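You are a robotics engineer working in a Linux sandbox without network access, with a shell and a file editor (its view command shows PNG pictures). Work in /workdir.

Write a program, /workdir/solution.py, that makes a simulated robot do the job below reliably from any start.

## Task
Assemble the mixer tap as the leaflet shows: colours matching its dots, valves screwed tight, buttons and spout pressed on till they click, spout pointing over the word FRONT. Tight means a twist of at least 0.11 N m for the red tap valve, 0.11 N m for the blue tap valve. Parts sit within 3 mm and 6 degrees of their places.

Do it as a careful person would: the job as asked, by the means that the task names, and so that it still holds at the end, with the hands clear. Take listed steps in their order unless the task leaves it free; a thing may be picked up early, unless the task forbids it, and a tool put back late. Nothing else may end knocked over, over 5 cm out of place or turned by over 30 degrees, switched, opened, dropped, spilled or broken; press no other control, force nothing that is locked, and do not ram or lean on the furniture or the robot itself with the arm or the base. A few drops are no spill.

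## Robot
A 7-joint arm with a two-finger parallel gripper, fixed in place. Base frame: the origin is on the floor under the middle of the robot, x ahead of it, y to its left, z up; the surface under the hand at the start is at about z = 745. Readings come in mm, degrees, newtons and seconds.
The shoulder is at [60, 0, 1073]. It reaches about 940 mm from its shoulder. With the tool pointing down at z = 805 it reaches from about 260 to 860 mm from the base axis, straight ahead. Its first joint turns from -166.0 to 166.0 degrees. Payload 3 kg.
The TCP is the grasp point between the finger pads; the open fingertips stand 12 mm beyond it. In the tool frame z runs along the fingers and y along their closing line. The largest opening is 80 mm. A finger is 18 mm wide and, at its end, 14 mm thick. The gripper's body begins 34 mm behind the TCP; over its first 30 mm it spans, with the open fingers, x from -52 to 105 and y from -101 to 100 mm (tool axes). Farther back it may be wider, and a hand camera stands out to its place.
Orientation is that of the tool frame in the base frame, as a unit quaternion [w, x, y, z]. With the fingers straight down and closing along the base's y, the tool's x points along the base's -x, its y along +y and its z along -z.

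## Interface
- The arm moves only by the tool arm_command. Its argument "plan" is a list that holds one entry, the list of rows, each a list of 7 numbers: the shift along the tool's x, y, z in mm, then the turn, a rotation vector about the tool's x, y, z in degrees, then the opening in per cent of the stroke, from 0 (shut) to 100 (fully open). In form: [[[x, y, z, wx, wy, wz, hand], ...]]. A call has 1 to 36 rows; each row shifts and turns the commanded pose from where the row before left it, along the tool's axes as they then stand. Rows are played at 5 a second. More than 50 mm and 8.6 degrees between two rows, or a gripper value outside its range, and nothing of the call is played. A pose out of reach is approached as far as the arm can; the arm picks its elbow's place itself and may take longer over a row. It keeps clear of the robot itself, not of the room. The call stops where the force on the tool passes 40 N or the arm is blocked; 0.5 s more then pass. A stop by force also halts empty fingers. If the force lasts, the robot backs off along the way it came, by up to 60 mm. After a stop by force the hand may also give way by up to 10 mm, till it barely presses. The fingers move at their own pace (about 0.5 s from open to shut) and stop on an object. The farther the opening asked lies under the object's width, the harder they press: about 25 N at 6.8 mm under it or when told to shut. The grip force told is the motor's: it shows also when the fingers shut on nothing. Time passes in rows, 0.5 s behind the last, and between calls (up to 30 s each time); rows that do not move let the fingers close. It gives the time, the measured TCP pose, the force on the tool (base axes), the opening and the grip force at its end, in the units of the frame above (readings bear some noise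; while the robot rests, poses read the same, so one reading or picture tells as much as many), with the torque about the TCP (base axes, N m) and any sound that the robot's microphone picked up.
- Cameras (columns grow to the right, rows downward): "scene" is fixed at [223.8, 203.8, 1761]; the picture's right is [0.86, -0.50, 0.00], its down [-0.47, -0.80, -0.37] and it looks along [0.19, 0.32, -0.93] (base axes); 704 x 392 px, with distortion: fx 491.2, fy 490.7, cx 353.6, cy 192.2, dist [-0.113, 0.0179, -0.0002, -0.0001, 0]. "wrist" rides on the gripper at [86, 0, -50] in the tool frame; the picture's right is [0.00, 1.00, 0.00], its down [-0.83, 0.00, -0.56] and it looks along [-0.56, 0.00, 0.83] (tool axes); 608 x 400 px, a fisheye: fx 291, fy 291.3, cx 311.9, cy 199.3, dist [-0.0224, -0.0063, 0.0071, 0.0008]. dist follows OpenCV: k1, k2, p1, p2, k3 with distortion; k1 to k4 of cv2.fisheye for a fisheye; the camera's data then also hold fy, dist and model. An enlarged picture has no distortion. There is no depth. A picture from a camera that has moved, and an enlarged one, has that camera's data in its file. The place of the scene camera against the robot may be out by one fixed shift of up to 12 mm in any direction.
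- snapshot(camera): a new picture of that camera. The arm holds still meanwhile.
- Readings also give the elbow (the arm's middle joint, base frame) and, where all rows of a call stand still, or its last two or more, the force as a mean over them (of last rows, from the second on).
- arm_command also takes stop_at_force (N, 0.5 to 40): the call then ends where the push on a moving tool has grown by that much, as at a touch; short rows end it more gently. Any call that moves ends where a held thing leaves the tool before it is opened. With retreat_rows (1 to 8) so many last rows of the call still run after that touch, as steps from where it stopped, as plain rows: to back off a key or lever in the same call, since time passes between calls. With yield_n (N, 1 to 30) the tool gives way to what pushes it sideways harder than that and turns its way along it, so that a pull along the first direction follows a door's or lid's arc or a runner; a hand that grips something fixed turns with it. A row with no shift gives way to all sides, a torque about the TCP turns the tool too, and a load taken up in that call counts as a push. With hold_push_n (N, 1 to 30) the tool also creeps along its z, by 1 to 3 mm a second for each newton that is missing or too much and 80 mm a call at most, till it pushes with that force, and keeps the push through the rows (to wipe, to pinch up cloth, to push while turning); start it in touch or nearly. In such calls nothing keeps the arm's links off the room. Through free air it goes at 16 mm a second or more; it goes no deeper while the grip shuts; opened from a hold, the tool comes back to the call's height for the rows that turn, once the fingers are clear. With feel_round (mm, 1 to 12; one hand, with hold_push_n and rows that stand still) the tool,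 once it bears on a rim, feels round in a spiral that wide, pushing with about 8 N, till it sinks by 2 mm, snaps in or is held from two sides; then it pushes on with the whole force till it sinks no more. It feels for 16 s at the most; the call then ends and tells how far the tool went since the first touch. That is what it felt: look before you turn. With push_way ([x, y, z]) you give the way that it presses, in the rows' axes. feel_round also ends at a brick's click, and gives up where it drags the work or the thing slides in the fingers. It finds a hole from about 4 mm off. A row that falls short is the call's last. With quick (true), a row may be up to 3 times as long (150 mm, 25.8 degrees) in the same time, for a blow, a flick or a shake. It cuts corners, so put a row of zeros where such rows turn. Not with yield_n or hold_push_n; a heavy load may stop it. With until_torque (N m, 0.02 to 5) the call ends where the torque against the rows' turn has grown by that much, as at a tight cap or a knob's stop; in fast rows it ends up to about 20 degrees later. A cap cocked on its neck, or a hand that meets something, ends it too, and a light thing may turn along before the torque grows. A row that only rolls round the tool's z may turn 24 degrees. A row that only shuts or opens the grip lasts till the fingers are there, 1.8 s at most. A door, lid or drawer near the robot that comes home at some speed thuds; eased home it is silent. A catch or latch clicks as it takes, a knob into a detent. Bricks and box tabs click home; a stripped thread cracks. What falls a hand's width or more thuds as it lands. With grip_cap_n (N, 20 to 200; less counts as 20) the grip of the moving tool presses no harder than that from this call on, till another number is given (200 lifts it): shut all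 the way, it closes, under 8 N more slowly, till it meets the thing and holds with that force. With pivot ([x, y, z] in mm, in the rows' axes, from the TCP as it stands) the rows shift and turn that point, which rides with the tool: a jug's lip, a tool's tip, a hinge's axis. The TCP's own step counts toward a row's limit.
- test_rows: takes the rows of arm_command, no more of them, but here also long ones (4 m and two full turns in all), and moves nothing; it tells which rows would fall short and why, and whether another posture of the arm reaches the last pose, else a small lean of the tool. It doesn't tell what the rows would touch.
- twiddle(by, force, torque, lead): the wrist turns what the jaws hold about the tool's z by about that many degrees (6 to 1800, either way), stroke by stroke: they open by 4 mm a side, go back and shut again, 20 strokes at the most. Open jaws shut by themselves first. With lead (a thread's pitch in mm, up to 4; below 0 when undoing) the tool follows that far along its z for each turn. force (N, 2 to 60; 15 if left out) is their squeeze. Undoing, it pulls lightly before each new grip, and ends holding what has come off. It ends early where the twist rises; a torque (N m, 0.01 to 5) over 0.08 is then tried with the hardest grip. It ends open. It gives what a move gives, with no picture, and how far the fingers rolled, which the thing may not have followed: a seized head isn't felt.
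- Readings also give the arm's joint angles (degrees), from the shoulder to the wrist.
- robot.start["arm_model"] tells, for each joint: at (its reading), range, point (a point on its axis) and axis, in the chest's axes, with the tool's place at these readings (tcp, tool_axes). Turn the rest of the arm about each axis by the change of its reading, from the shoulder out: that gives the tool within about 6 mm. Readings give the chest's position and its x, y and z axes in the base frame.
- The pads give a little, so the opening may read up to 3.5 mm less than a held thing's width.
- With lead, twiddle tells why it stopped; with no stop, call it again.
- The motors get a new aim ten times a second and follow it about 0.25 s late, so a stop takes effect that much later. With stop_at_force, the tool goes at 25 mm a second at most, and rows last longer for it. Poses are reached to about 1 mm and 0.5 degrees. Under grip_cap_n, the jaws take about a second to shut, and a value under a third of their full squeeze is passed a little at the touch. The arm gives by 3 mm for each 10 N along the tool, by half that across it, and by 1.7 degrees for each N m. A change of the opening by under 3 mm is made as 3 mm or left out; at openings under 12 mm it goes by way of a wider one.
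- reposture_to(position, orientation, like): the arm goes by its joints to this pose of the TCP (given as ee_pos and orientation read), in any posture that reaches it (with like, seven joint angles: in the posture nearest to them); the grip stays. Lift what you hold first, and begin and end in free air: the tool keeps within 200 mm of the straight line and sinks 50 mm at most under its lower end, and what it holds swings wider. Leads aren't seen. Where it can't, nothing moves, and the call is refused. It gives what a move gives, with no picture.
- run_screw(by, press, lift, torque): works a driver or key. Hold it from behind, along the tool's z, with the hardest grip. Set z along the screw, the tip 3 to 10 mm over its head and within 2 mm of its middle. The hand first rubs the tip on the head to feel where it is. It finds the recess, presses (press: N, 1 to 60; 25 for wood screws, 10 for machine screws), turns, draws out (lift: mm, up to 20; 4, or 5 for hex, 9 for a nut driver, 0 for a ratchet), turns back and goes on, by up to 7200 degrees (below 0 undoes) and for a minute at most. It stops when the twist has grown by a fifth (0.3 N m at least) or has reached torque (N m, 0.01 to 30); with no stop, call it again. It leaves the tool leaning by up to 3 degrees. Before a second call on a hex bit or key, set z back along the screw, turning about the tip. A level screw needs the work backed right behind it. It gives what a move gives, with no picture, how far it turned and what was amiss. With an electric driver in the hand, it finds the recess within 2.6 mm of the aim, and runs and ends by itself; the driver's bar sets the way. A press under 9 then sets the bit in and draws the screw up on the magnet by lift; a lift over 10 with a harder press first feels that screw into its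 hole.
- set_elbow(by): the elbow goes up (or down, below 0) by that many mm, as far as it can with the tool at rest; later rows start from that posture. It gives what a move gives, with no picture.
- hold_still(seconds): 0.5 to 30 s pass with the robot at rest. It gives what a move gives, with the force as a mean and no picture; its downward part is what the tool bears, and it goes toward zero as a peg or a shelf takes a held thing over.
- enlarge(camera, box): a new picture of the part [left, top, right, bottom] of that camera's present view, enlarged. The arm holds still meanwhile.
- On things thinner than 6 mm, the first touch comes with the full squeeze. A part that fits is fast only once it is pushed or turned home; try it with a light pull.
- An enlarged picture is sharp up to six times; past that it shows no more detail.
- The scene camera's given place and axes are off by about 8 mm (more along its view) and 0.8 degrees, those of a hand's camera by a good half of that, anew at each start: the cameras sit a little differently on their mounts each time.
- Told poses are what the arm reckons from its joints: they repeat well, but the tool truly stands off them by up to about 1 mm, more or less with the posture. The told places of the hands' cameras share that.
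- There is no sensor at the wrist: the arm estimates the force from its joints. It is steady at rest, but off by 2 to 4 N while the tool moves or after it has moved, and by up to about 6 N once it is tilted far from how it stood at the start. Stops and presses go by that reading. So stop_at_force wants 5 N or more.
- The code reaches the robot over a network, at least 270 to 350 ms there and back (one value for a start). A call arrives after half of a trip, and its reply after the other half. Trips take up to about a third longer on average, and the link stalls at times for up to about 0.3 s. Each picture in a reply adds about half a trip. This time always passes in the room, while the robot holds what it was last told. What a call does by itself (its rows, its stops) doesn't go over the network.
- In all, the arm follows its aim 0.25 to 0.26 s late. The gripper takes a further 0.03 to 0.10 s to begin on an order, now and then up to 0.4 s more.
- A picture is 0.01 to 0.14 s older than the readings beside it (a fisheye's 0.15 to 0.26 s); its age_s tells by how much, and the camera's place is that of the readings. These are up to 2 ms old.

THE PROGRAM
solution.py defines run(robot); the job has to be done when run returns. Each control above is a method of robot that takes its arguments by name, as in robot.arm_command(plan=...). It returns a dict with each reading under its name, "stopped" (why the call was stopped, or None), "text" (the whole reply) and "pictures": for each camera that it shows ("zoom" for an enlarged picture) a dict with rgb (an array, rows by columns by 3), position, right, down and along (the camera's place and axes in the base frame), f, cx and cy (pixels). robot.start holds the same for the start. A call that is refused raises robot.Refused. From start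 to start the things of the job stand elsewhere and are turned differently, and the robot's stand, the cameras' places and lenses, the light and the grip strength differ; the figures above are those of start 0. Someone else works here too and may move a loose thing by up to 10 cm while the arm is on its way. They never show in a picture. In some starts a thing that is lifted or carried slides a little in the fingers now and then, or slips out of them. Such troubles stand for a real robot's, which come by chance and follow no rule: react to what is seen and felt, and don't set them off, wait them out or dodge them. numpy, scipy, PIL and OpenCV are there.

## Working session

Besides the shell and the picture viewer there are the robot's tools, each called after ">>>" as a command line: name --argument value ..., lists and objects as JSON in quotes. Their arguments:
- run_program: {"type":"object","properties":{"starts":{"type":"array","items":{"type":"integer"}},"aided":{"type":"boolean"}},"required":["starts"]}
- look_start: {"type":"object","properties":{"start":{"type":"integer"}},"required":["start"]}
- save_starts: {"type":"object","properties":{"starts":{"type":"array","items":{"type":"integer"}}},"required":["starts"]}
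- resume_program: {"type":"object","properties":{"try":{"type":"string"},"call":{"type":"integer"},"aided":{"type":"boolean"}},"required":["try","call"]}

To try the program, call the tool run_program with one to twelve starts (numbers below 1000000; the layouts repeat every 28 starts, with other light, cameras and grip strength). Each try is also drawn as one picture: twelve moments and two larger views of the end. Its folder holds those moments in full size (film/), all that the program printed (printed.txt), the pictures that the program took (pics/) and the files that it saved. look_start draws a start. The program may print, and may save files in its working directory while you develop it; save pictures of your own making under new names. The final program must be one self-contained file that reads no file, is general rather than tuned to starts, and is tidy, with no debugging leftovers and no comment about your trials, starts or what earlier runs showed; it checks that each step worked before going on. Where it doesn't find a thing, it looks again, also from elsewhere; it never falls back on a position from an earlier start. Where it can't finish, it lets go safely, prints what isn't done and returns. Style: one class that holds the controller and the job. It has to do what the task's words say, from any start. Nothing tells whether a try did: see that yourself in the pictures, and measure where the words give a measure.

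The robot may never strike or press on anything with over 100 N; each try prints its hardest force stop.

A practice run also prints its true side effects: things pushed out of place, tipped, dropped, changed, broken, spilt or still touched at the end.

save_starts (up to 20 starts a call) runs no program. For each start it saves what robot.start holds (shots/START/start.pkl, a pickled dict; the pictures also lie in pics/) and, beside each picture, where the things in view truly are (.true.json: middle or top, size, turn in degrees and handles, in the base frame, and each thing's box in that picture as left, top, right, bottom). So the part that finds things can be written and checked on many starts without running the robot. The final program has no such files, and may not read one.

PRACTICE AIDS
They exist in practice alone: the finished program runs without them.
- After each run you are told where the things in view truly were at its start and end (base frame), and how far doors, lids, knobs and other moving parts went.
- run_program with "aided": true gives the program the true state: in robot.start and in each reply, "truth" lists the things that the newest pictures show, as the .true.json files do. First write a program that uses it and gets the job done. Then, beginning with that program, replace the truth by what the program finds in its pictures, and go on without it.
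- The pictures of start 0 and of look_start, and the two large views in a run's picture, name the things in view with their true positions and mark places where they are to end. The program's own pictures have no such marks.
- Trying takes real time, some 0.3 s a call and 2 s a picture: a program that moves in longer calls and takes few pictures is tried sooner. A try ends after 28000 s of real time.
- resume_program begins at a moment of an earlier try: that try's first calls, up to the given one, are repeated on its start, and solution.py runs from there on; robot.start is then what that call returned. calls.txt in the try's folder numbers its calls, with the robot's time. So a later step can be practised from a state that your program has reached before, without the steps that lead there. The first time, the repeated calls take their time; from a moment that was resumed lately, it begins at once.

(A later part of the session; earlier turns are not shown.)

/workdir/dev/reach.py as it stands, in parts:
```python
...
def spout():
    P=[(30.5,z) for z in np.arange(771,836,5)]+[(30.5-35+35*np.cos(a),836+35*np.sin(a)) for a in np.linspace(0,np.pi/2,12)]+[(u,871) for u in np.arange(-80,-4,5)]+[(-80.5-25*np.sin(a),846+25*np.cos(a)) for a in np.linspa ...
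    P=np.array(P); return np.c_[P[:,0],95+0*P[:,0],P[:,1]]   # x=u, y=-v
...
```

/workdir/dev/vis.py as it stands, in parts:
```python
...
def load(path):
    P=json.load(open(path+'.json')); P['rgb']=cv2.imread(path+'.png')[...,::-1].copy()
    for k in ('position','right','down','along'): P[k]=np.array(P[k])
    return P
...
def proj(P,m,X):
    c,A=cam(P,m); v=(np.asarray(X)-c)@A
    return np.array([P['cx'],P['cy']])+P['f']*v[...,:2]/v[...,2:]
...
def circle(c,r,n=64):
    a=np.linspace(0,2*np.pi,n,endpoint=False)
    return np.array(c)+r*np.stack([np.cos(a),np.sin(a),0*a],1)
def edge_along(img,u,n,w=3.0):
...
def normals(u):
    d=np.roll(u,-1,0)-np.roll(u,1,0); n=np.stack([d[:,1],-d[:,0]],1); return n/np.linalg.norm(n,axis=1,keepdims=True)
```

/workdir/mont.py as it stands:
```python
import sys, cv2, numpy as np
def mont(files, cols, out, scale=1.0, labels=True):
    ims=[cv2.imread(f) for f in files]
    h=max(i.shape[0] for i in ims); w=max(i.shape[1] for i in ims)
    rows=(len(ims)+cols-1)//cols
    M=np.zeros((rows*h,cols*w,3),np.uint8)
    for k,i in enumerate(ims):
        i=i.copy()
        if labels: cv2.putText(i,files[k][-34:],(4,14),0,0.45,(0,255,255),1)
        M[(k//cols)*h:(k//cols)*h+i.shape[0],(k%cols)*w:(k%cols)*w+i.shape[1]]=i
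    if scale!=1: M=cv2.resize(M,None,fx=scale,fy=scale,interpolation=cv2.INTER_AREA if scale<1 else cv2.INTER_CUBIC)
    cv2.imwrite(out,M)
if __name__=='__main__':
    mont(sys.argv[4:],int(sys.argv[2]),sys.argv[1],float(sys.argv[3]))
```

View /workdir/pics/m1.png

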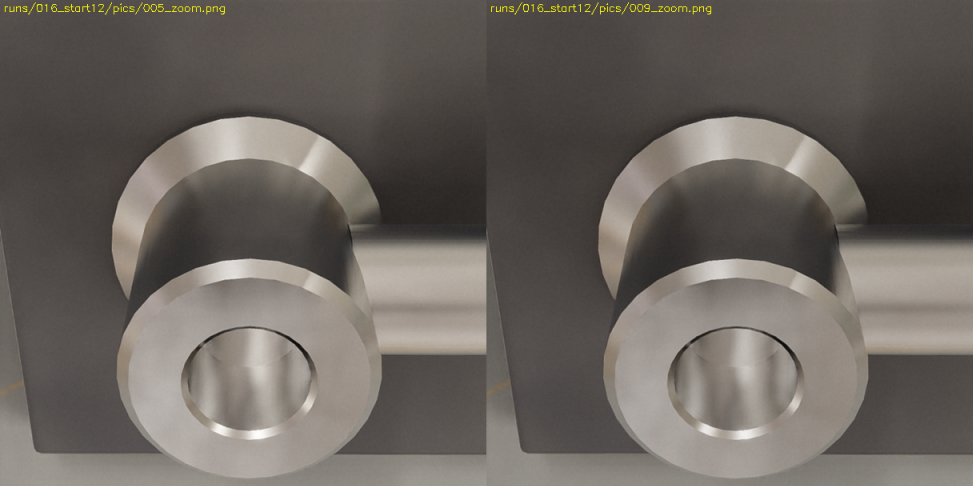

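```bash
cd /workdir/dev; python3 - <<'EOF'
from vis import *
import pickle
L=pickle.load(open('../runs/016_start12/log.pkl','rb'))
m=np.load('m12.npy')[:6]
rows=[]
for p,e1,o1,e2,o2,P,f1,f2 in L:
    for k in ('position','right','down','along'): P[k]=np.array(P[k])
    P['f']*=.994
    c=np.array([543.8,396.1,808.]); im=P['rgb'].astype(float)
    for it in range(4):
        E=[]
        for r in (19,10.75):
            u=proj(P,m,circle(c,r)); n=normals(u); ok=(u.min(1)>8)&(u.max(1)<600); e,w=edge_along(im,u,n,6 if it<2 else 3); E.append((r,e,n,ok))
        res=lambda x:np.concatenate([(((proj(P,m,circle([*x,808],r))-e)*n).sum(1))[ok] for r,e,n,ok in E])
        c[:2]=least_squares(res,c[:2],loss='cauchy',f_scale=.5).x
    r,d,a=P['right'],P['down'],P['along']; th=np.radians(34.0); x=-np.sin(th)*a-np.cos(th)*d; z=np.cos(th)*a-np.sin(th)*d
    R=np.array([x,r,z]).T; t=P['position']-R@[86,0,-50]
    rv=Rot.from_matrix((Rot.from_euler('z',45,degrees=True).as_matrix()@np.diag([1,-1,-1.])).T@R).as_rotvec(degrees=True)
    print('cmd',p-[543.8,396.1,878],'ee-cmd',e1-p,'ee2-ee1',np.subtract(e2,e1),'cam-cmd',t-p,rv,'seen',c[:2]-[543.8,396.1]); rows.append([*(e1-p),*(t-p),*(e1-t),*c[:2]])
print(np.std(rows,0),np.mean(rows,0))
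EOF
```

```text
cmd [0. 0. 0.] ee-cmd [0.1 0.1 0.1] ee2-ee1 [ 0.   0.  -0.1] cam-cmd [-0.32 -0.13  1.03] [-0.12 -0.35 -0.31] seen [-0.24 -0.1 ]
cmd [ 0.06 -0.07  0.32] ee-cmd [ 0.04  0.17 -0.22] ee2-ee1 [0. 0. 0.] cam-cmd [-0.48 -0.06  0.61] [-0.12 -0.35 -0.31] seen [-0.27 -0.09]
cmd [ 0.05 -0.27  0.18] ee-cmd [ 0.05  0.37 -0.08] ee2-ee1 [0. 0. 0.] cam-cmd [-0.37  0.14  0.75] [-0.12 -0.35 -0.31] seen [-0.16 -0.07]
cmd [ 7.82  5.68 -4.22] ee-cmd [-0.12 -0.18 -0.38] ee2-ee1 [-0.1 -0.1  0.1] cam-cmd [-0.38 -0.32  0.41] [-0.12 -0.39 -0.3 ] seen [-0.06  0.1 ]
cmd [-0.63 -0.31  0.02] ee-cmd [-0.47  0.01  0.18] ee2-ee1 [ 0.1  0.  -0.1] cam-cmd [-0.47 -0.14  1.02] [-0.13 -0.36 -0.32] seen [-0.15  0.  ]
cmd [-1.16 -0.11 -0.62] ee-cmd [ 0.36 -0.29 -0.38] ee2-ee1 [0.  0.1 0.1] cam-cmd [ 0.03 -0.53  0.37] [-0.12 -0.36 -0.31] seen [-0.07 -0.1 ]
cmd [-4.39 -3.27 -1.9 ] ee-cmd [ 0.39  0.17 -0.  ] ee2-ee1 [-0.2 -0.1 -0.2] cam-cmd [-0.12 -0.19  0.75] [-0.14 -0.37 -0.32] seen [-0.11 -0.01]
cmd [ 0.21  0.52 -0.06] ee-cmd [ 0.09  0.08 -0.34] ee2-ee1 [ 0.  -0.1  0.2] cam-cmd [-0.14 -0.18  0.44] [-0.13 -0.38 -0.32] seen [-0.13 -0.12]
cmd [ 0.68 -0.33  0.18] ee-cmd [-0.28 -0.17  0.02] ee2-ee1 [ 0.   0.  -0.1] cam-cmd [-0.6  -0.41  0.47] [-0.14 -0.36 -0.31] seen [-0.07 -0.11]
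cmd [ 5.42  0.56 -4.46] ee-cmd [ 0.08  0.14 -0.04] ee2-ee1 [0. 0. 0.] cam-cmd [-0.37 -0.13  0.77] [-0.14 -0.4  -0.3 ] seen [-0.26  0.11]
cmd [-0.46 -0.23  0.11] ee-cmd [-0.04  0.43  0.19] ee2-ee1 [-0.1  0.1 -0.2] cam-cmd [-0.16  0.29  0.73] [-0.12 -0.36 -0.32] seen [0.15 0.13]
cmd [-0.5  -0.1  -0.08] ee-cmd [-0.1   0.3   0.18] ee2-ee1 [0. 0. 0.] cam-cmd [-0.03  0.05  0.84] [-0.12 -0.37 -0.31] seen [0.22 0.05]
cmd [3.25 1.29 2.13] ee-cmd [ 0.05 -0.19 -0.53] ee2-ee1 [0.1 0.  0.1] cam-cmd [-0.18 -0.46  0.07] [-0.13 -0.39 -0.32] seen [0.12 0.14]
cmd [-0.33 -0.06  0.39] ee-cmd [0.03 0.16 0.31] ee2-ee1 [-0.1  0.1 -0.1] cam-cmd [-0.3   0.25  1.12] [-0.13 -0.34 -0.3 ] seen [0.02 0.14]
cmd [ 0.75 -0.63  0.76] ee-cmd [-0.05 -0.07  0.14] ee2-ee1 [-0.1  0.1  0. ] cam-cmd [-0.57 -0.23  0.8 ] [-0.13 -0.37 -0.32] seen [-0.21  0.18]
cmd [8.08 4.69 1.59] ee-cmd [-0.18 -0.49  0.51] ee2-ee1 [ 0.  -0.1  0.1] cam-cmd [-0.81 -0.54  1.  ] [-0.13 -0.39 -0.31] seen [-0.12  0.12]
cmd [-0.16  0.73  0.98] ee-cmd [0.26 0.07 0.52] ee2-ee1 [-0.1  0.2 -0.5] cam-cmd [-0.37 -0.16  0.66] [-0.13 -0.36 -0.3 ] seen [-0.27  0.05]
cmd [0.9  0.66 0.18] ee-cmd [-0.   -0.06 -0.28] ee2-ee1 [0.1 0.  0.2] cam-cmd [-0.42 -0.01  0.37] [-0.12 -0.37 -0.32] seen [-0.19  0.21]
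cmd [-7.25 -0.03  3.94] ee-cmd [ 0.15  0.13 -0.54] ee2-ee1 [0.2 0.  0.2] cam-cmd [-0.1  -0.1   0.82] [-0.13 -0.37 -0.29] seen [-0.18 -0.03]
cmd [-0.64  0.2   0.21] ee-cmd [ 0.14 -0.2  -0.01] ee2-ee1 [-0.2  0.   0. ] cam-cmd [-0.39 -0.34  0.83] [-0.13 -0.37 -0.3 ] seen [-0.2   0.19]
cmd [ 0.35 -0.59 -0.33] ee-cmd [-0.15  0.29  0.43] ee2-ee1 [-0.1  0.   0. ] cam-cmd [-0.38  0.04  1.18] [-0.13 -0.37 -0.31] seen [-0.11 -0.05]
cmd [-2.62 -7.02 10.44] ee-cmd [-0.28  0.02  0.86] ee2-ee1 [ 0.1 -0.1 -0.4] cam-cmd [-0.9  -0.44  1.41] [-0.15 -0.36 -0.31] seen [-0.37 -0.05]
cmd [-0.25  0.16 -0.13] ee-cmd [0.15 0.14 0.03] ee2-ee1 [-0.1 -0.2  0.2] cam-cmd [-0.3  -0.2   1.09] [-0.13 -0.37 -0.29] seen [-0.35 -0.28]
cmd [0.79 0.66 0.32] ee-cmd [ 0.31 -0.46 -0.42] ee2-ee1 [-0.1  0.   0. ] cam-cmd [-0.33 -0.6   0.34] [-0.13 -0.37 -0.3 ] seen [-0.28  0.17]
cmd [-13.22   0.31   4.1 ] ee-cmd [ 0.02 -0.31 -0.1 ] ee2-ee1 [0.2 0.2 0.2] cam-cmd [-0.28 -0.58  1.06] [-0.14 -0.37 -0.33] seen [-0.17 -0.21]
cmd [ 0.5  -0.31  0.91] ee-cmd [-0.2   0.31 -0.41] ee2-ee1 [0.3 0.  0.3] cam-cmd [-0.16 -0.02  0.68] [-0.12 -0.39 -0.29] seen [-0.19  0.01]
cmd [-0.66 -0.33  0.47] ee-cmd [0.16 0.43 0.43] ee2-ee1 [ 0.1 -0.1 -0.1] cam-cmd [-0.06  0.3   1.26] [-0.13 -0.35 -0.31] seen [-0.07  0.11]
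cmd [ 0.29 12.01  1.13] ee-cmd [-0.09 -0.11  0.27] ee2-ee1 [ 0.2  0.4 -0.1] cam-cmd [-0.32  0.41  1.07] [-0.13 -0.4  -0.32] seen [-0.15  0.25]
cmd [-0.32 -0.19 -0.55] ee-cmd [-0.08 -0.01  0.25] ee2-ee1 [ 0.1 -0.1 -0.1] cam-cmd [-0.43 -0.31  0.97] [-0.11 -0.35 -0.29] seen [-0.18  0.04]
cmd [-0.64  0.32  0.29] ee-cmd [0.24 0.58 0.41] ee2-ee1 [ 0.1 -0.1 -0.1] cam-cmd [-0.12  0.47  1.14] [-0.12 -0.36 -0.29] seen [-0.17  0.16]
[0.19 0.26 0.35 0.21 0.29 0.31 0.19 0.17 0.22 0.13 0.13] [  0.02   0.05   0.04  -0.33  -0.14   0.8    0.35   0.18  -0.76 543.66 396.13]
```

```bash
cd /workdir; ls runs/008_start12/pics/*zoom.png | wc -l; python3 mont.py pics/m1.png 2 1.5 runs/012_start12/pics/116_zoom.png runs/012_start12/pics/124_zoom.png; python3 mont.py pics/m2.png 5 .55 runs/008_start12/pics/*zoom.png runs/011_start12/pics/*zoom.png
```

```text
5
```

View /workdir/pics/m1.png

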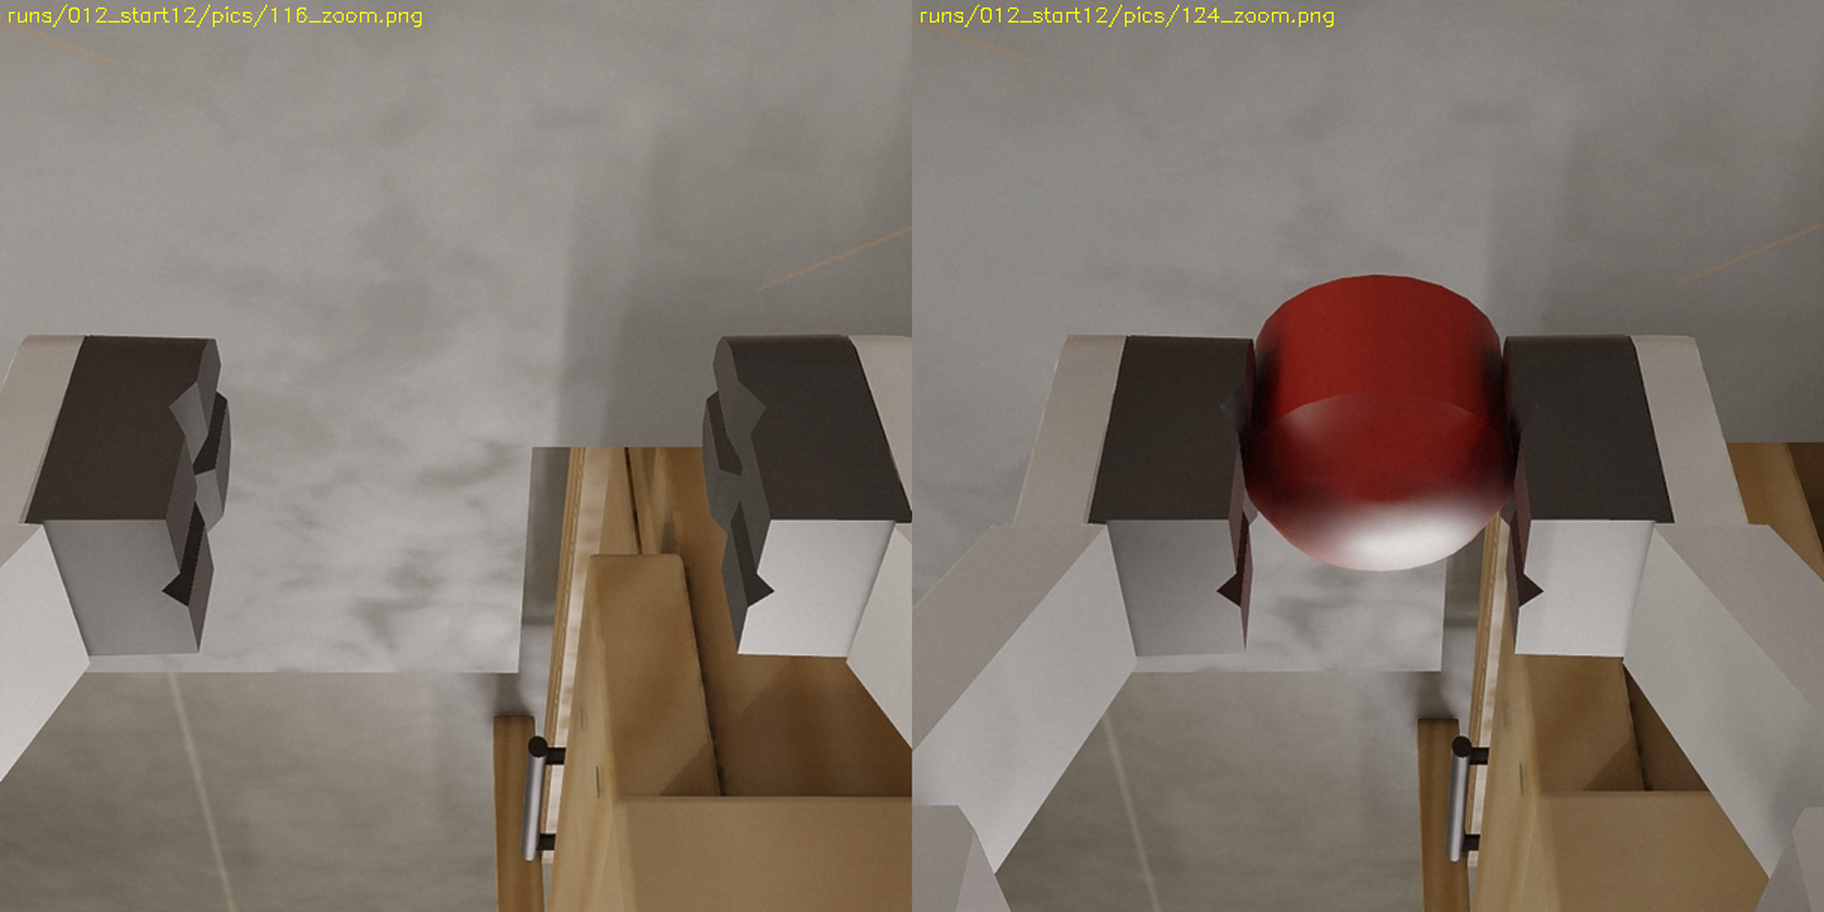

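View /workdir/pics/m2.png

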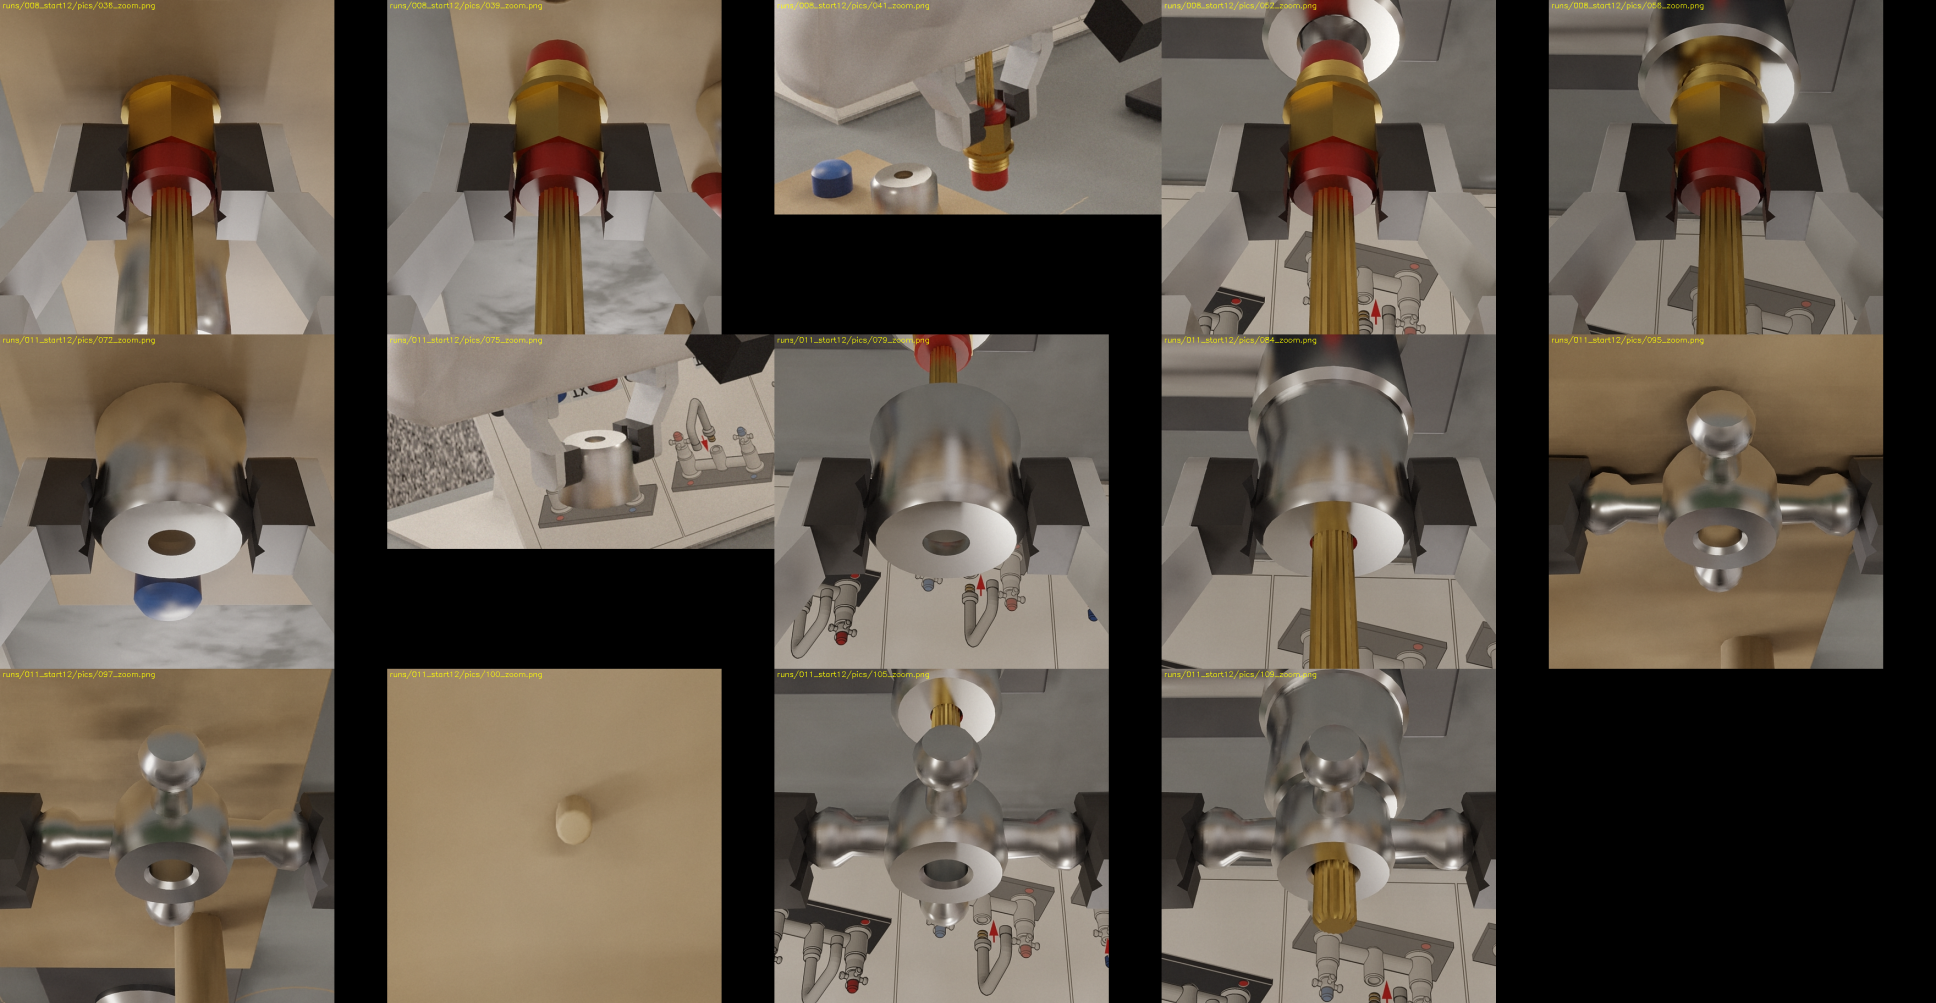

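```bash
cd /workdir; python3 - <<'EOF'
import pickle,numpy as np
from scipy.spatial.transform import Rotation as Rot
np.set_printoptions(precision=2,suppress=True,linewidth=200)
A=[]
for s in range(28):
    r=pickle.load(open(f'shots/{s}/start.pkl','rb'))
    P=r['pictures']['wrist']
    r_,d,a=(np.array(P[k]) for k in('right','down','along')); th=np.radians(34.0); x=-np.sin(th)*a-np.cos(th)*d; z=np.cos(th)*a-np.sin(th)*d
    R=np.array([x,r_,z]).T; R0=np.diag([-1.,1,-1]); Ra=np.array(r['arm_model']['tool_axes']).T
    w,x,y,z=r['orientation']; Rr=Rot.from_quat([x,y,z,w]).as_matrix()
    A.append([*Rot.from_matrix(R0.T@R).as_rotvec(degrees=True),*Rot.from_matrix(R0.T@Rr).as_rotvec(degrees=True),*Rot.from_matrix(R0.T@Ra).as_rotvec(degrees=True),*(R0.T@(np.array(P['position'])-r['ee_pos']))])
A=np.array(A); print(A[:8]); print(A.mean(0),A.std(0))
L=pickle.load(open('runs/016_start12/log.pkl','rb'))
R0=Rot.from_euler('z',45,degrees=True).as_matrix()@np.diag([1,-1,-1.])
B=np.array([Rot.from_matrix(R0.T@Rot.from_quat(np.roll(l[2],-1)).as_matrix()).as_rotvec(degrees=True) for l in L]); print(B.mean(0),B.std(0))
print(np.mean([R0.T@(np.array(l[5]['position'])-l[0]) for l in L],0))
print(np.array([l[6] for l in L]).std(0),np.array([l[7] for l in L]).std(0))
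EOF
```

```text
[[ -0.09  -0.35  -0.15   0.    -0.11  -0.11  -0.04  -0.09  -0.14  86.3   -0.6  -50.4 ]
 [  0.03  -0.24  -0.03   0.     0.     0.    -0.01   0.     0.    86.7   -0.3  -50.4 ]
 [ -0.03  -0.21  -0.05   0.     0.     0.    -0.03   0.03  -0.01  85.9    0.6  -50.6 ]
 [ -0.09  -0.2    0.     0.     0.     0.    -0.04  -0.02  -0.03  85.9   -0.3  -50.4 ]
 [  0.07  -0.12  -0.03   0.11   0.     0.     0.05   0.03   0.    85.6   -0.1  -50.9 ]
 [ -0.02  -0.08   0.1    0.     0.     0.11   0.     0.02   0.06  85.8   -0.3  -50.8 ]
 [  0.02  -0.1   -0.03   0.     0.11   0.     0.04   0.06  -0.01  86.7   -0.2  -50.3 ]
 [ -0.01  -0.28  -0.04   0.     0.     0.    -0.02  -0.     0.02  86.8    0.   -50.5 ]]
[  0.    -0.2   -0.01   0.02   0.     0.     0.01   0.     0.    86.24  -0.04 -50.55] [0.07 0.07 0.07 0.05 0.03 0.08 0.04 0.03 0.06 0.37 0.37 0.14]
[-0.16 -0.19 -0.2 ] [0.04 0.06 0.04]
[ 85.99  -0.71 -50.25]
[0.77 0.76 0.92] [0.79 0.76 0.92]
```

```bash
cd /workdir/dev; python3 - <<'EOF'
from vis import *
m=np.load('m12.npy'); print(m)
m=m[:6]
D='../runs/012_start12/pics/'
def hand(P):
    r,d,a=P['right'],P['down'],P['along']; th=np.radians(33.8); x=-np.sin(th)*a-np.cos(th)*d; z=np.cos(th)*a-np.sin(th)*d
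    R=np.array([x,r,z]).T; return P['position']-R@[86.2,0,-50.5],R
# corners in the 1.5x montage: (left finger, right finger)
A=load(D+'116_zoom');B=load(D+'124_zoom')
pts={'outer-tip':[((86,336),(848,336)),((1128-912,336),(1633-912,336))],
'outer-back':[((25,522),None),((1089-912,522),(1673-912,522))],
'inner-back':[((165,520),(770,520)),((1229-912,520),(1531-912,520))],
'far-inner-back':[((199,652),(739,654)),((1246-912,652),(1516-912,655))],
'far-outer-back':[((89,656),(846,657)),((1136-912,656),(1623-912,657))],
'near-outer-back':[((43,521),(895,521)),((1105-912,521),(1655-912,521))],
'inner-tip':[((215,339),(722,337)),((1252-912,339),(1508-912,337))]}
for ff in (1,.994):
  for k,v in pts.items():
    def res(x):
        o=[]
        for P,op,(l,r) in zip((A,B),(40.2,20.2),v):
            t,R=hand(P); Q=dict(P); Q['f']=P['f']*ff
            for s,u in ((-1,l),(1,r)):
                if u: o+=list(proj(Q,m,t+R@[x[0],s*(x[1]+op/2)+x[3],x[2]])-((np.array(u)+.5)/1.5-.5))
        return o
    r=least_squares(res,[9,5,0,0]); print(ff,k,r.x,np.abs(r.fun).max())
EOF
```

```text
[ -0.75   2.98   0.71   0.11  -0.11  -0.    -0.59 607.19 332.63 -44.99  90.61 -41.25 758.14   9.03  90.5  808.08  19.06  10.79 815.    16.    10.  ]
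1 outer-tip [ 8.61  9.55 10.08  0.02] 0.5651677197725107
1 outer-back [10.1   9.08 -6.32 -0.01] 0.2914612726646624
1 inner-back [ 9.85 -0.13 -6.02 -0.09] 0.226369112431982
1 far-inner-back [-7.34 -0.1  -5.93  0.09] 1.0553183063138363
1 far-outer-back [-7.54  7.93 -6.06 -0.03] 0.1394488412166197
1 near-outer-back [ 9.56  8.11 -5.91 -0.05] 0.2844401083423804
1 inner-tip [ 6.69  0.1  11.46  0.09] 0.7891995413575046
0.994 outer-tip [8.92 9.55 9.61 0.02] 0.5653460131836638
0.994 outer-back [10.36  9.08 -6.71 -0.01] 0.2930386885470284
0.994 inner-back [10.11 -0.13 -6.41 -0.09] 0.22650241963062
0.994 far-inner-back [-7.05 -0.1  -6.37  0.09] 1.054786885578892
0.994 far-outer-back [-7.25  7.93 -6.5  -0.03] 0.1382138413896996
0.994 near-outer-back [ 9.82  8.11 -6.3  -0.05] 0.28591291348982395
0.994 inner-tip [ 7.01  0.1  10.99  0.09] 0.7897377327348636
```

```bash
mkdir -p /workdir/src; cd /workdir/src; cat > a_geo.py <<'EOF'
"""Assembles the mixer tap: valves, shrouds, cross handles, buttons, spout.

Things are found by fitting the outlines of small 3-D models to pictures of the
wrist camera. Lengths are in mm, angles in degrees, poses are 4 x 4 matrices.
"""
from types import SimpleNamespace as Record

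import cv2
import numpy as np
from scipy import ndimage
from scipy.optimize import least_squares
from scipy.spatial.transform import Rotation

X, Y, UP = np.eye(3)
inverse = np.linalg.inv


def length(v):
    return np.linalg.norm(v, axis=-1)


def unit(v):
    return v / np.maximum(length(v), 1e-9)[..., None]


def turn(vector):
    return Rotation.from_rotvec(vector, degrees=True).as_matrix()


def turn_of(matrix):
    return Rotation.from_matrix(matrix[:3, :3]).as_rotvec(degrees=True)


def swing(a, b):
    """The shortest turn that takes direction a to direction b, as a vector."""
    axis = np.cross(a, b)
    return unit(axis) * np.degrees(np.arctan2(length(axis), a @ b))


def heading(v):
    return np.degrees(np.arctan2(v[1], v[0]))


def wrap(angle, period=360):
    return (angle + period / 2) % period - period / 2


def frame(at=(0, 0, 0), axes=np.eye(3)):
    pose = np.eye(4)
    pose[:3, :3], pose[:3, 3] = axes, at
    return pose


def put(pose, points):
    return np.asarray(points, float) @ pose[:3, :3].T + pose[:3, 3]


def shifted(pose, change):
    """The pose after a shift and a turn about its own origin, both in base axes."""
    return frame(pose[:3, 3] + change[:3], turn(change[3:]) @ pose[:3, :3])


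def pointing(yaw, lean=0.0):
    """Tool axes: fingers down, camera side toward yaw, fingers leaning to that side."""
    return turn(yaw * UP) @ np.diag([1.0, -1, -1]) @ turn(lean * Y)


def lathe(profile, at=(0, 0, 0), axis=UP):
    """A turned solid. Profile rows: radius, height, and 1 where a rim shows."""
    radius, height, rim = np.array(profile, float).T
    return Record(radius=radius, height=height, rim=rim, at=np.array(at, float), axis=unit(axis))


def pipe(path, radius):
    path = np.array(path, float)
    return [lathe([(radius, 0, 0), (radius, length(b - a), 0)], a, b - a)
            for a, b in zip(path, path[1:])]


def ring(radius, at, axis=UP, count=None):
    """Corners of a closed polygon round an axis."""
    angle = np.linspace(0, 2 * np.pi, (count or 48) + 1)[:, None]
    side = unit(np.cross(Y, axis) if abs(axis[1]) < 0.9 else X)
    return at + radius * (np.cos(angle) * side + np.sin(angle) * np.cross(axis, side))


def rectangle(x, y, z):
    return np.array([(x, y, z), (-x, y, z), (-x, -y, z), (x, -y, z), (x, y, z)], float)


def model(solids=(), lines=(), boxes=(), paint=(), step=1.0):
    """Samples the fixed edges and the curved skin of a thing."""
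    lines, edges, skin = list(lines), [], []
    for s in solids:
        lines += [ring(r, s.at + h * s.axis, s.axis)
                  for r, h, rim in zip(s.radius, s.height, s.rim) if rim]
        for r, h, dr, dh in zip(s.radius, s.height, np.diff(s.radius), np.diff(s.height)):
            count = max(1, round(np.hypot(dr, dh) / step))
            skin += [[*(s.at + (h + k * dh) * s.axis), *s.axis, r + k * dr, dr / dh]
                     for k in (np.arange(count) + 0.5) / count if dh > 0.05]
    for line in map(np.array, lines):
        run = np.r_[0, np.cumsum(length(np.diff(line, axis=0)))]
        for d in np.arange(step / 2, run[-1], step):
            k = np.searchsorted(run, d) - 1
            along = unit(line[k + 1] - line[k])
            edges.append([*(line[k] + (d - run[k]) * along), *along])
    return Record(solids=solids, boxes=np.reshape(boxes, (-1, 2, 3)), paint=dict(paint),
                  edges=np.reshape(edges, (-1, 6)), skin=np.reshape(skin, (-1, 8)))


def hidden(thing, points, eye):
    """Tells for each point whether the thing stands between it and the eye."""
    rays = points[:, None] + unit(eye - points)[:, None] * np.geomspace(0.7, 160, 48)[:, None]
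    inside = np.zeros(rays.shape[:2], bool)
    for s in thing.solids:
        height = (rays - s.at) @ s.axis
        radius = length(rays - s.at - height[..., None] * s.axis)
        inside |= radius < np.interp(height, s.height, s.radius, 0, 0) - 0.25
    for low, high in thing.boxes:
        inside |= ((rays > low) & (rays < high)).all(-1)
    return inside.any(1)


def outline(thing, eye):
    """Points and tangents of the edges and silhouettes that show from the eye."""
    middle, axis, radius, slope = np.split(thing.skin, [3, 6, 7], axis=1)
    above = ((eye - middle) * axis).sum(1, keepdims=True)
    aside = eye - middle - above * axis
    cosine = (radius + slope * above) / np.maximum(length(aside)[:, None], 1e-6)
    rows = [thing.edges]
    for sine in np.sqrt(np.maximum(1 - cosine ** 2, 0)) * np.array([1, -1])[:, None, None]:
        out = cosine * unit(aside) + sine * np.cross(axis, unit(aside))
        point = middle + radius * out
        rows.append(np.c_[point, unit(np.cross(out - slope * axis, eye - point))][sine[:, 0] != 0])
    rows = np.concatenate(rows)
    rows = rows[~hidden(thing, rows[:, :3], eye)]
    return rows[:, :3], rows[:, 3:]

EOF
cat > b_models.py <<'EOF'

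def valve_model(colour):
    corners = ring(10.9, 0 * UP, count=6)
    return model(
        [lathe([(7.3, -18, 1), (7.3, -10, 0), (8.3, -10, 0), (9.3, -9, 1), (9.3, 0, 0),
                (12, 0, 1), (12, 2, 1), (9.4, 2, 0), (9.4, 16, 0), (9, 16, 0), (9, 21.5, 0),
                (8, 22.5, 1), (4, 22.5, 0), (4, 51, 1), (3.2, 52, 1)])],
        [corners + 16 * UP] + [[c + 2 * UP, c + 16 * UP] for c in corners[:6]],
        paint={colour: ring(9.05, 18.5 * UP)})


def button_model(colour):
    return model([lathe([(10.5, 0, 1), (10.5, 11, 1), (7, 13.2, 0), (0.1, 14, 0)])],
                 paint={colour: np.r_[ring(10.55, 5 * UP), ring(9.5, 11.8 * UP)]})


def shroud_model():
    return model([lathe([(18.4, 0, 1), (18.4, 2, 0), (16.5, 10, 0), (16.5, 24.5, 0), (14, 27, 1)])],
                 [ring(4.75, 27.05 * UP)])


def handle_model():
    arm = [(4, 12, 0), (4, 19.5, 0), (5.8, 22.5, 0), (5.8, 26, 0), (3.3, 29, 1)]
    return model([lathe([(11.1, 0, 0), (12.5, 1.4, 0), (12.5, 14.6, 0), (11.1, 16, 1)])]
                 + [lathe(arm, 8 * UP, way) for way in (X, Y, -X, -Y)],
                 [ring(5.4, 16.05 * UP)])


def spout_model():
    """Origin under the collar; the outlet lies toward -x."""
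    arc = np.linspace(0, np.pi / 2, 6)
    path = ([(0, 0, 14)] + [(35 * np.cos(a) - 35, 0, 65 + 35 * np.sin(a)) for a in arc]
            + [(-111 - 25 * np.sin(a), 0, 75 + 25 * np.cos(a)) for a in arc] + [(-136, 0, 63)])
    return model(pipe(path, 11) + [
        lathe([(9.5, -18, 1), (9.5, 0, 0), (16, 0, 1), (16, 9, 1), (11, 14, 1)]),
        lathe([(11.5, 47, 1), (11.5, 63, 1)], (-136, 0, 0))], step=2)


def column_model(outer, face, bore, at=0 * UP):
    """A socket column, from its top face down."""
    return ([lathe([(outer, -25, 0), (outer, face - outer, 1), (face, 0, 1)], at)],
            [ring(bore, at + 0.05 * UP)])


def body_model():
    """Origin on the table; FRONT lies toward -x, the red side toward +y."""
    solids, lines, paint = [], [], {}
    for colour, y in (("red", 90), ("blue", -90)):
        column, bore = column_model(20.9, 18.9, 10.7, np.array([0, y, 62]))
        dot = np.array([-41, y, 12.3])
        solids += column
        lines += bore + [ring(9, dot)]
        paint[colour] = ring(5, dot)
    column, bore = column_model(18, 16, 11, 70 * UP)
    return model(solids + column, lines + bore, paint=paint, step=1.5)


def finger_model(opening):
    """The fingers in the tool frame, with the borders of their dark pads."""
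    lines, boxes = [], []
    for side in (1, -1):
        def at(x, y, z):
            return np.array([x, side * (opening / 2 + y), z])
        lines += [[at(8.6, 0.8, -5.8), at(8.6, 7.5, -5.8)], [at(-8.6, 0.8, -5.8), at(-8.6, 7, -5.8)],
                  [at(8.6, 9.2, -5), at(8.6, 9.4, 8)]]
        boxes += [np.sort([at(-8.4, 0, -5.6), at(8.4, 15, 12)], axis=0),
                  np.sort([at(-10, 12, -36), at(10, 40, -8)], axis=0)]
    return model(lines=lines, boxes=boxes, step=0.4)


# The wrist camera's told pose in the tool frame; its axes are right, down, along.
MOUNT = frame((86.2, 0, -50.5), turn(-34.2 * Y) @ turn(90 * UP))
EDGE_WAYS = 12

EOF
cat > c_vision.py <<'EOF'

    # ---------------------------------------------------------------- seeing

    def develop(self, picture):
        """Turns a picture into maps of edge strength, one for each edge direction."""
        rgb = np.asarray(picture["rgb"], np.float32)
        axes = np.array([picture[k] for k in ("right", "down", "along")]).T
        told = frame(picture["position"], Rotation.from_matrix(axes).as_matrix())
        tone = np.log(rgb + 24)

        def slopes(blur):
            soft = cv2.GaussianBlur(tone, (0, 0), blur)
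            gx, gy = cv2.Sobel(soft, -1, 1, 0) / 8, cv2.Sobel(soft, -1, 0, 1) / 8
            return (gx * gx).sum(2), (gx * gy).sum(2), (gy * gy).sum(2)

        def across(square, angle):
            c, s = np.float32(np.cos(angle)), np.float32(np.sin(angle))
            return np.sqrt(np.maximum(square[0] * c * c + 2 * square[1] * c * s + square[2] * s * s, 0))

        fine, broad = slopes(1.1), slopes(3.5)
        floor = 0.006 + 2 * np.median(np.sqrt(fine[0] + fine[2]))
        edges = []
        for angle in np.arange(EDGE_WAYS) * np.pi / EDGE_WAYS:
            sharp = across(fine, angle) - 0.7 * across(fine, angle + np.pi / 2) - across(broad, angle)
            sharp = np.maximum(sharp, 0)
            edges.append(sharp / (sharp + floor))
        return Record(rgb=rgb, told=told, hand=told @ inverse(MOUNT), f=picture["f"],
                      centre=np.array([picture["cx"], picture["cy"]]), dist=picture.get("dist"),
                      opening=self.reading["opening"], edges={0: np.array(edges, np.float32)})

    def camera(self, shot, fix=None):
        fix = self.camera_fix if fix is None else fix
        return shot.told @ frame(fix[:3], turn(fix[3:]))

    def project(self, shot, points, fix=None):
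        v = put(inverse(self.camera(shot, fix)), points)
        if shot.dist is None:
            return shot.centre + shot.f * v[..., :2] / np.maximum(v[..., 2:], 1)
        angle = np.arctan2(length(v[..., :2]), v[..., 2])[..., None]
        return shot.centre + shot.f * unit(v[..., :2]) * angle * np.polyval([*shot.dist[::-1], 1], angle ** 2)

    def tint(self, shot, colour):
        """How far each pixel has the colour, from 0 to 1."""
        r, g, b = cv2.split(cv2.GaussianBlur(shot.rgb, (0, 0), 0.8) / self.white + 6)
        strength = {"red": (r / np.maximum(g, b) - 1.45) / 0.4, "blue": (b / r - 1.2) / 0.25}[colour]
        return np.clip(strength, 0, 1)

    def contour(self, shot, thing, pose, cover=()):
        """The thing's outline as the picture should show it at that pose."""
        eye = self.camera(shot)[:3, 3]
        local, tangent = outline(thing, put(inverse(pose), eye))
        points = put(pose, local)
        pixel = self.project(shot, points)
        along = unit(self.project(shot, put(pose, local + 0.2 * tangent)) - pixel)
        seen = ((pixel > 3) & (pixel < np.array(shot.rgb.shape[1::-1]) - 4)).all(1)
        for other, place in (*cover, (finger_model(shot.opening), shot.hand)):
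            seen &= ~hidden(other, put(inverse(place), points), put(inverse(place), eye))
        normal = along[:, ::-1] * [1, -1]
        way = np.round(np.arctan2(normal[:, 1], normal[:, 0]) / np.pi * EDGE_WAYS).astype(int)
        scale = length(self.project(shot, points + self.camera(shot)[:3, 0]) - pixel)
        return Record(local=local[seen], points=points[seen], pixel=pixel[seen], normal=normal[seen],
                      way=way[seen] % EDGE_WAYS, scale=scale[seen], share=seen.mean())

    def rate(self, shot, thing, pose, changes, slack, cover=(), most=260):
        """Rates changes of the pose by the edges that lie within slack of the outline."""
        line = self.contour(shot, thing, pose, cover)
        if len(line.way) < 12:
            return np.zeros(len(changes))
        spread = int(2 ** np.round(np.log2(max(slack * np.median(line.scale), 0.5))))
        if spread not in shot.edges:
            disc = cv2.getStructuringElement(cv2.MORPH_ELLIPSE, (2 * (spread // 2) + 1,) * 2)
            shot.edges[spread] = np.array([cv2.GaussianBlur(cv2.dilate(e, disc), (0, 0), spread / 2)
                                           for e in shot.edges[0]])

        def pixels(points):
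            moved = points + changes[:, None, :3]
            if changes[:, 3:].any():
                moved += np.cross(np.radians(changes[:, None, 3:]), points - pose[:3, 3])
            at = np.clip(self.project(shot, moved) + 0.5, 0, np.array(shot.rgb.shape[1::-1]) - 1)
            return at[..., 1].astype(int), at[..., 0].astype(int)

        some = np.linspace(0, len(line.way) - 1, min(most, len(line.way))).astype(int)
        score = shot.edges[spread][(line.way[some], *pixels(line.points[some]))].mean(1)
        eye = put(inverse(pose), self.camera(shot)[:3, 3])
        for colour, spots in thing.paint.items():
            spots = spots[~hidden(thing, spots, eye)][::2]
            if len(spots):
                score *= 0.4 + 0.6 * np.minimum(2 * self.tint(shot, colour)[pixels(put(pose, spots))].mean(1), 1)
        return score

    def search(self, shot, thing, pose, ways, cover=()):
        """The best pose within about one unit of each of the given ways of changing it."""
        ways = np.array(ways, float)
        size = length(thing.edges[:, :3]).max()
        reach = length(ways[:, :3]) + np.radians(length(ways[:, 3:])) * size / 2
        tries = self.chance.uniform(-1, 1, (3000, len(ways)))
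        tries[0] = 0
        for slack in np.geomspace(np.clip(reach.max() / 8, 0.4, 2), 0.25, 5):
            best = tries[np.argsort(-self.rate(shot, thing, pose, tries @ ways, slack, cover))[:25]]
            tries = np.repeat(best, 50, axis=0)
            tries[1:] += self.chance.normal(0, 0.7 * slack, tries[1:].shape) / reach
        return shifted(pose, best[0] @ ways)

    def trace(self, shot, thing, pose, window, cover=()):
        """Pairs each point of the outline with the nearest strong edge across it."""
        line = self.contour(shot, thing, pose, cover)
        steps = np.linspace(-1, 1, 31)
        span = np.maximum(window * line.scale, 1.5)
        probe = line.pixel[:, None] + (span[:, None] * steps)[..., None] * line.normal[:, None]
        ways = np.broadcast_to(line.way[:, None], probe.shape[:2])
        strength = ndimage.map_coordinates(shot.edges[0], [ways, probe[..., 1], probe[..., 0]], order=1)
        weight = strength * (1 - 0.5 * steps ** 2)
        near = np.abs(steps - steps[weight.argmax(1)][:, None]) * span[:, None] < 1.6
        weight = (strength * near) ** 4 + 1e-12
        line.pixel = (probe * weight[..., None]).sum(1) / weight.sum(1)[:, None]
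        line.weight = (strength * near).max(1)
        return line

    def misfit(self, shot, line, pose, fix=None):
        gap = self.project(shot, put(pose, line.local), fix) - line.pixel
        return (gap * line.normal).sum(1) / line.scale * line.weight

    def settle(self, shots, thing, pose, ways, cover=()):
        """Fits the pose to the edges of all the pictures; gives it with a score from 0 to 1."""
        ways = np.array(ways, float)
        for window in (1.0, 0.6, 0.4):
            lines = [(shot, self.trace(shot, thing, pose, window, cover)) for shot in shots]

            def misfits(amounts):
                moved = shifted(pose, amounts @ ways)
                return np.concatenate([self.misfit(*pair, moved) for pair in lines] + [0.3 * amounts])

            fit = least_squares(misfits, np.zeros(len(ways)), loss="cauchy", f_scale=0.1, max_nfev=12)
            pose = shifted(pose, fit.x @ ways)
        return pose, min(self.rate(shot, thing, pose, np.zeros((1, 6)), 0.25, cover)[0] for shot in shots)

EOF
cat > t.py <<'EOF'
import json,glob,time,pickle,sys,os
H=os.path.dirname(os.path.abspath(__file__))+'/'
exec(open(H+'a_geo.py').read()+open(H+'b_models.py').read()+'class V:\n'+open(H+'c_vision.py').read())
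np.set_printoptions(precision=2,suppress=True,linewidth=170)
v=V(); v.camera_fix=np.zeros(6); v.white=np.ones(3,np.float32); v.chance=np.random.default_rng(0); v.reading={'opening':80}
def load(path,op=80):
    P=json.load(open(path+'.json')); P['rgb']=cv2.imread(path+'.png')[...,::-1].copy(); v.reading={'opening':op}
    return v.develop(P)
def draw(shot,items,k=1):
    im=np.zeros((608,608,3),np.uint8); a=shot.rgb[:608,:608,::-1]; im[:a.shape[0],:a.shape[1]]=a
    im=cv2.resize(im,None,fx=k,fy=k,interpolation=cv2.INTER_CUBIC)
    for th,pose in items:
        for q in v.contour(shot,th,pose).pixel: cv2.circle(im,tuple(int(round(16*((x+.5)*k-.5))) for x in q),16,(0,255,0),-1,cv2.LINE_AA,4)
    return im
def sheet(ims,cols,out='/workdir/pics/m1.png',k=1):
    ims=list(ims); ims+=[ims[0]*0]*(-len(ims)%cols)
    M=np.vstack([np.hstack(ims[i:i+cols]) for i in range(0,len(ims),cols)])
    cv2.imwrite(out,cv2.resize(M,None,fx=k,fy=k,interpolation=cv2.INTER_AREA))
def ways(*s): return [np.eye(6)[i]*a for i,a in enumerate(s) if a]
def tways(R,*s): return [np.r_[R[:3,:3]@w[:3],R[:3,:3]@w[3:]] for w in ways(*s)]
EOF
cat > t1.py <<'EOF'
from t import *
v.camera_fix=np.array([-0.75,2.98,0.71-.5,0.11,-0.11,0.])
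R='/workdir/runs/'
ims=[]
for f,op,th,z in [('008_start12/pics/039_zoom',18.4,valve_model('red'),20.5),('008_start12/pics/052_zoom',18.4,valve_model('red'),20.5),('011_start12/pics/072_zoom',33.1,shroud_model(),23),('011_start12/pics/079_zoom',33.1,shroud_model(),23),('011_start12/pics/097_zoom',57.3,handle_model(),13),('011_start12/pics/105_zoom',57.3,handle_model(),13),('012_start12/pics/124_zoom',20.2,button_model('red'),13.5),('012_start12/pics/128_zoom',20.2,button_model('red'),13.5)]:
    t0=time.time(); s=load(R+f,op); t1=time.time()
    F=finger_model(op); fp=v.search(s,F,s.hand,tways(s.hand,3,3,3)); fp,fs=v.settle([s],F,fp,tways(s.hand,3,3,3))
    p=s.hand@frame((0,0,z),np.diag([1.,-1,-1])); t2=time.time()
    W=tways(s.hand,3,2,3,4,8,0)
    p=v.search(s,th,p,W); t3=time.time(); p,sc=v.settle([s],th,p,W)
    q=inverse(fp)@p
    print(f,'fing',(inverse(s.hand)@fp)[:3,3],round(fs,2),'part',q[:3,3],swing(-UP,q[:3,2]),round(sc,2),np.diff([t0,t1,t2,t3,time.time()]))
    ims.append(draw(s,[(F,fp),(th,p)]))
sheet(ims,4,k=.8)
EOF
python3 t1.py
```

```text
008_start12/pics/039_zoom fing [ 0.97 -0.03 -0.99] 0.82 part [-1.26 -0.02 21.17] [ 0.04 -0.16  0.  ] 0.67 [0.14 0.15 0.22 0.04]
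008_start12/pics/052_zoom fing [ 0.94 -0.02 -1.06] 0.79 part [-1.24 -0.01 21.21] [ 0.   -0.27  0.  ] 0.64 [0.09 0.12 0.19 0.04]
011_start12/pics/072_zoom fing [ 0.99 -0.02 -1.02] 0.83 part [-1.82 -0.07 23.84] [ 0.22  0.23 -0.  ] 0.74 [0.08 0.11 0.13 0.03]
011_start12/pics/079_zoom fing [ 0.99 -0.01 -1.07] 0.79 part [-1.76 -0.06 23.89] [ 0.19  0.35 -0.  ] 0.71 [0.08 0.11 0.12 0.03]
011_start12/pics/097_zoom fing [ 2.82 -1.4  -2.03] 0.88 part [-2.    1.36 13.44] [-0.14  0.47  0.  ] 0.46 [0.08 0.08 0.16 0.04]
011_start12/pics/105_zoom fing [ 4.31  0.08 -2.86] 0.68 part [-3.12 -0.1  14.1 ] [-0.32  0.52  0.  ] 0.56 [0.08 0.08 0.16 0.04]
012_start12/pics/124_zoom fing [ 1.13 -0.03 -1.12] 0.85 part [ 0.93 -0.11 12.28] [ 0.18 -2.7   0.  ] 0.62 [0.08 0.12 0.1  0.03]
012_start12/pics/128_zoom fing [ 1.11 -0.03 -1.13] 0.76 part [ 0.98 -0.06 12.28] [-0.08 -2.65  0.  ] 0.59 [0.08 0.11 0.09 0.03]
```

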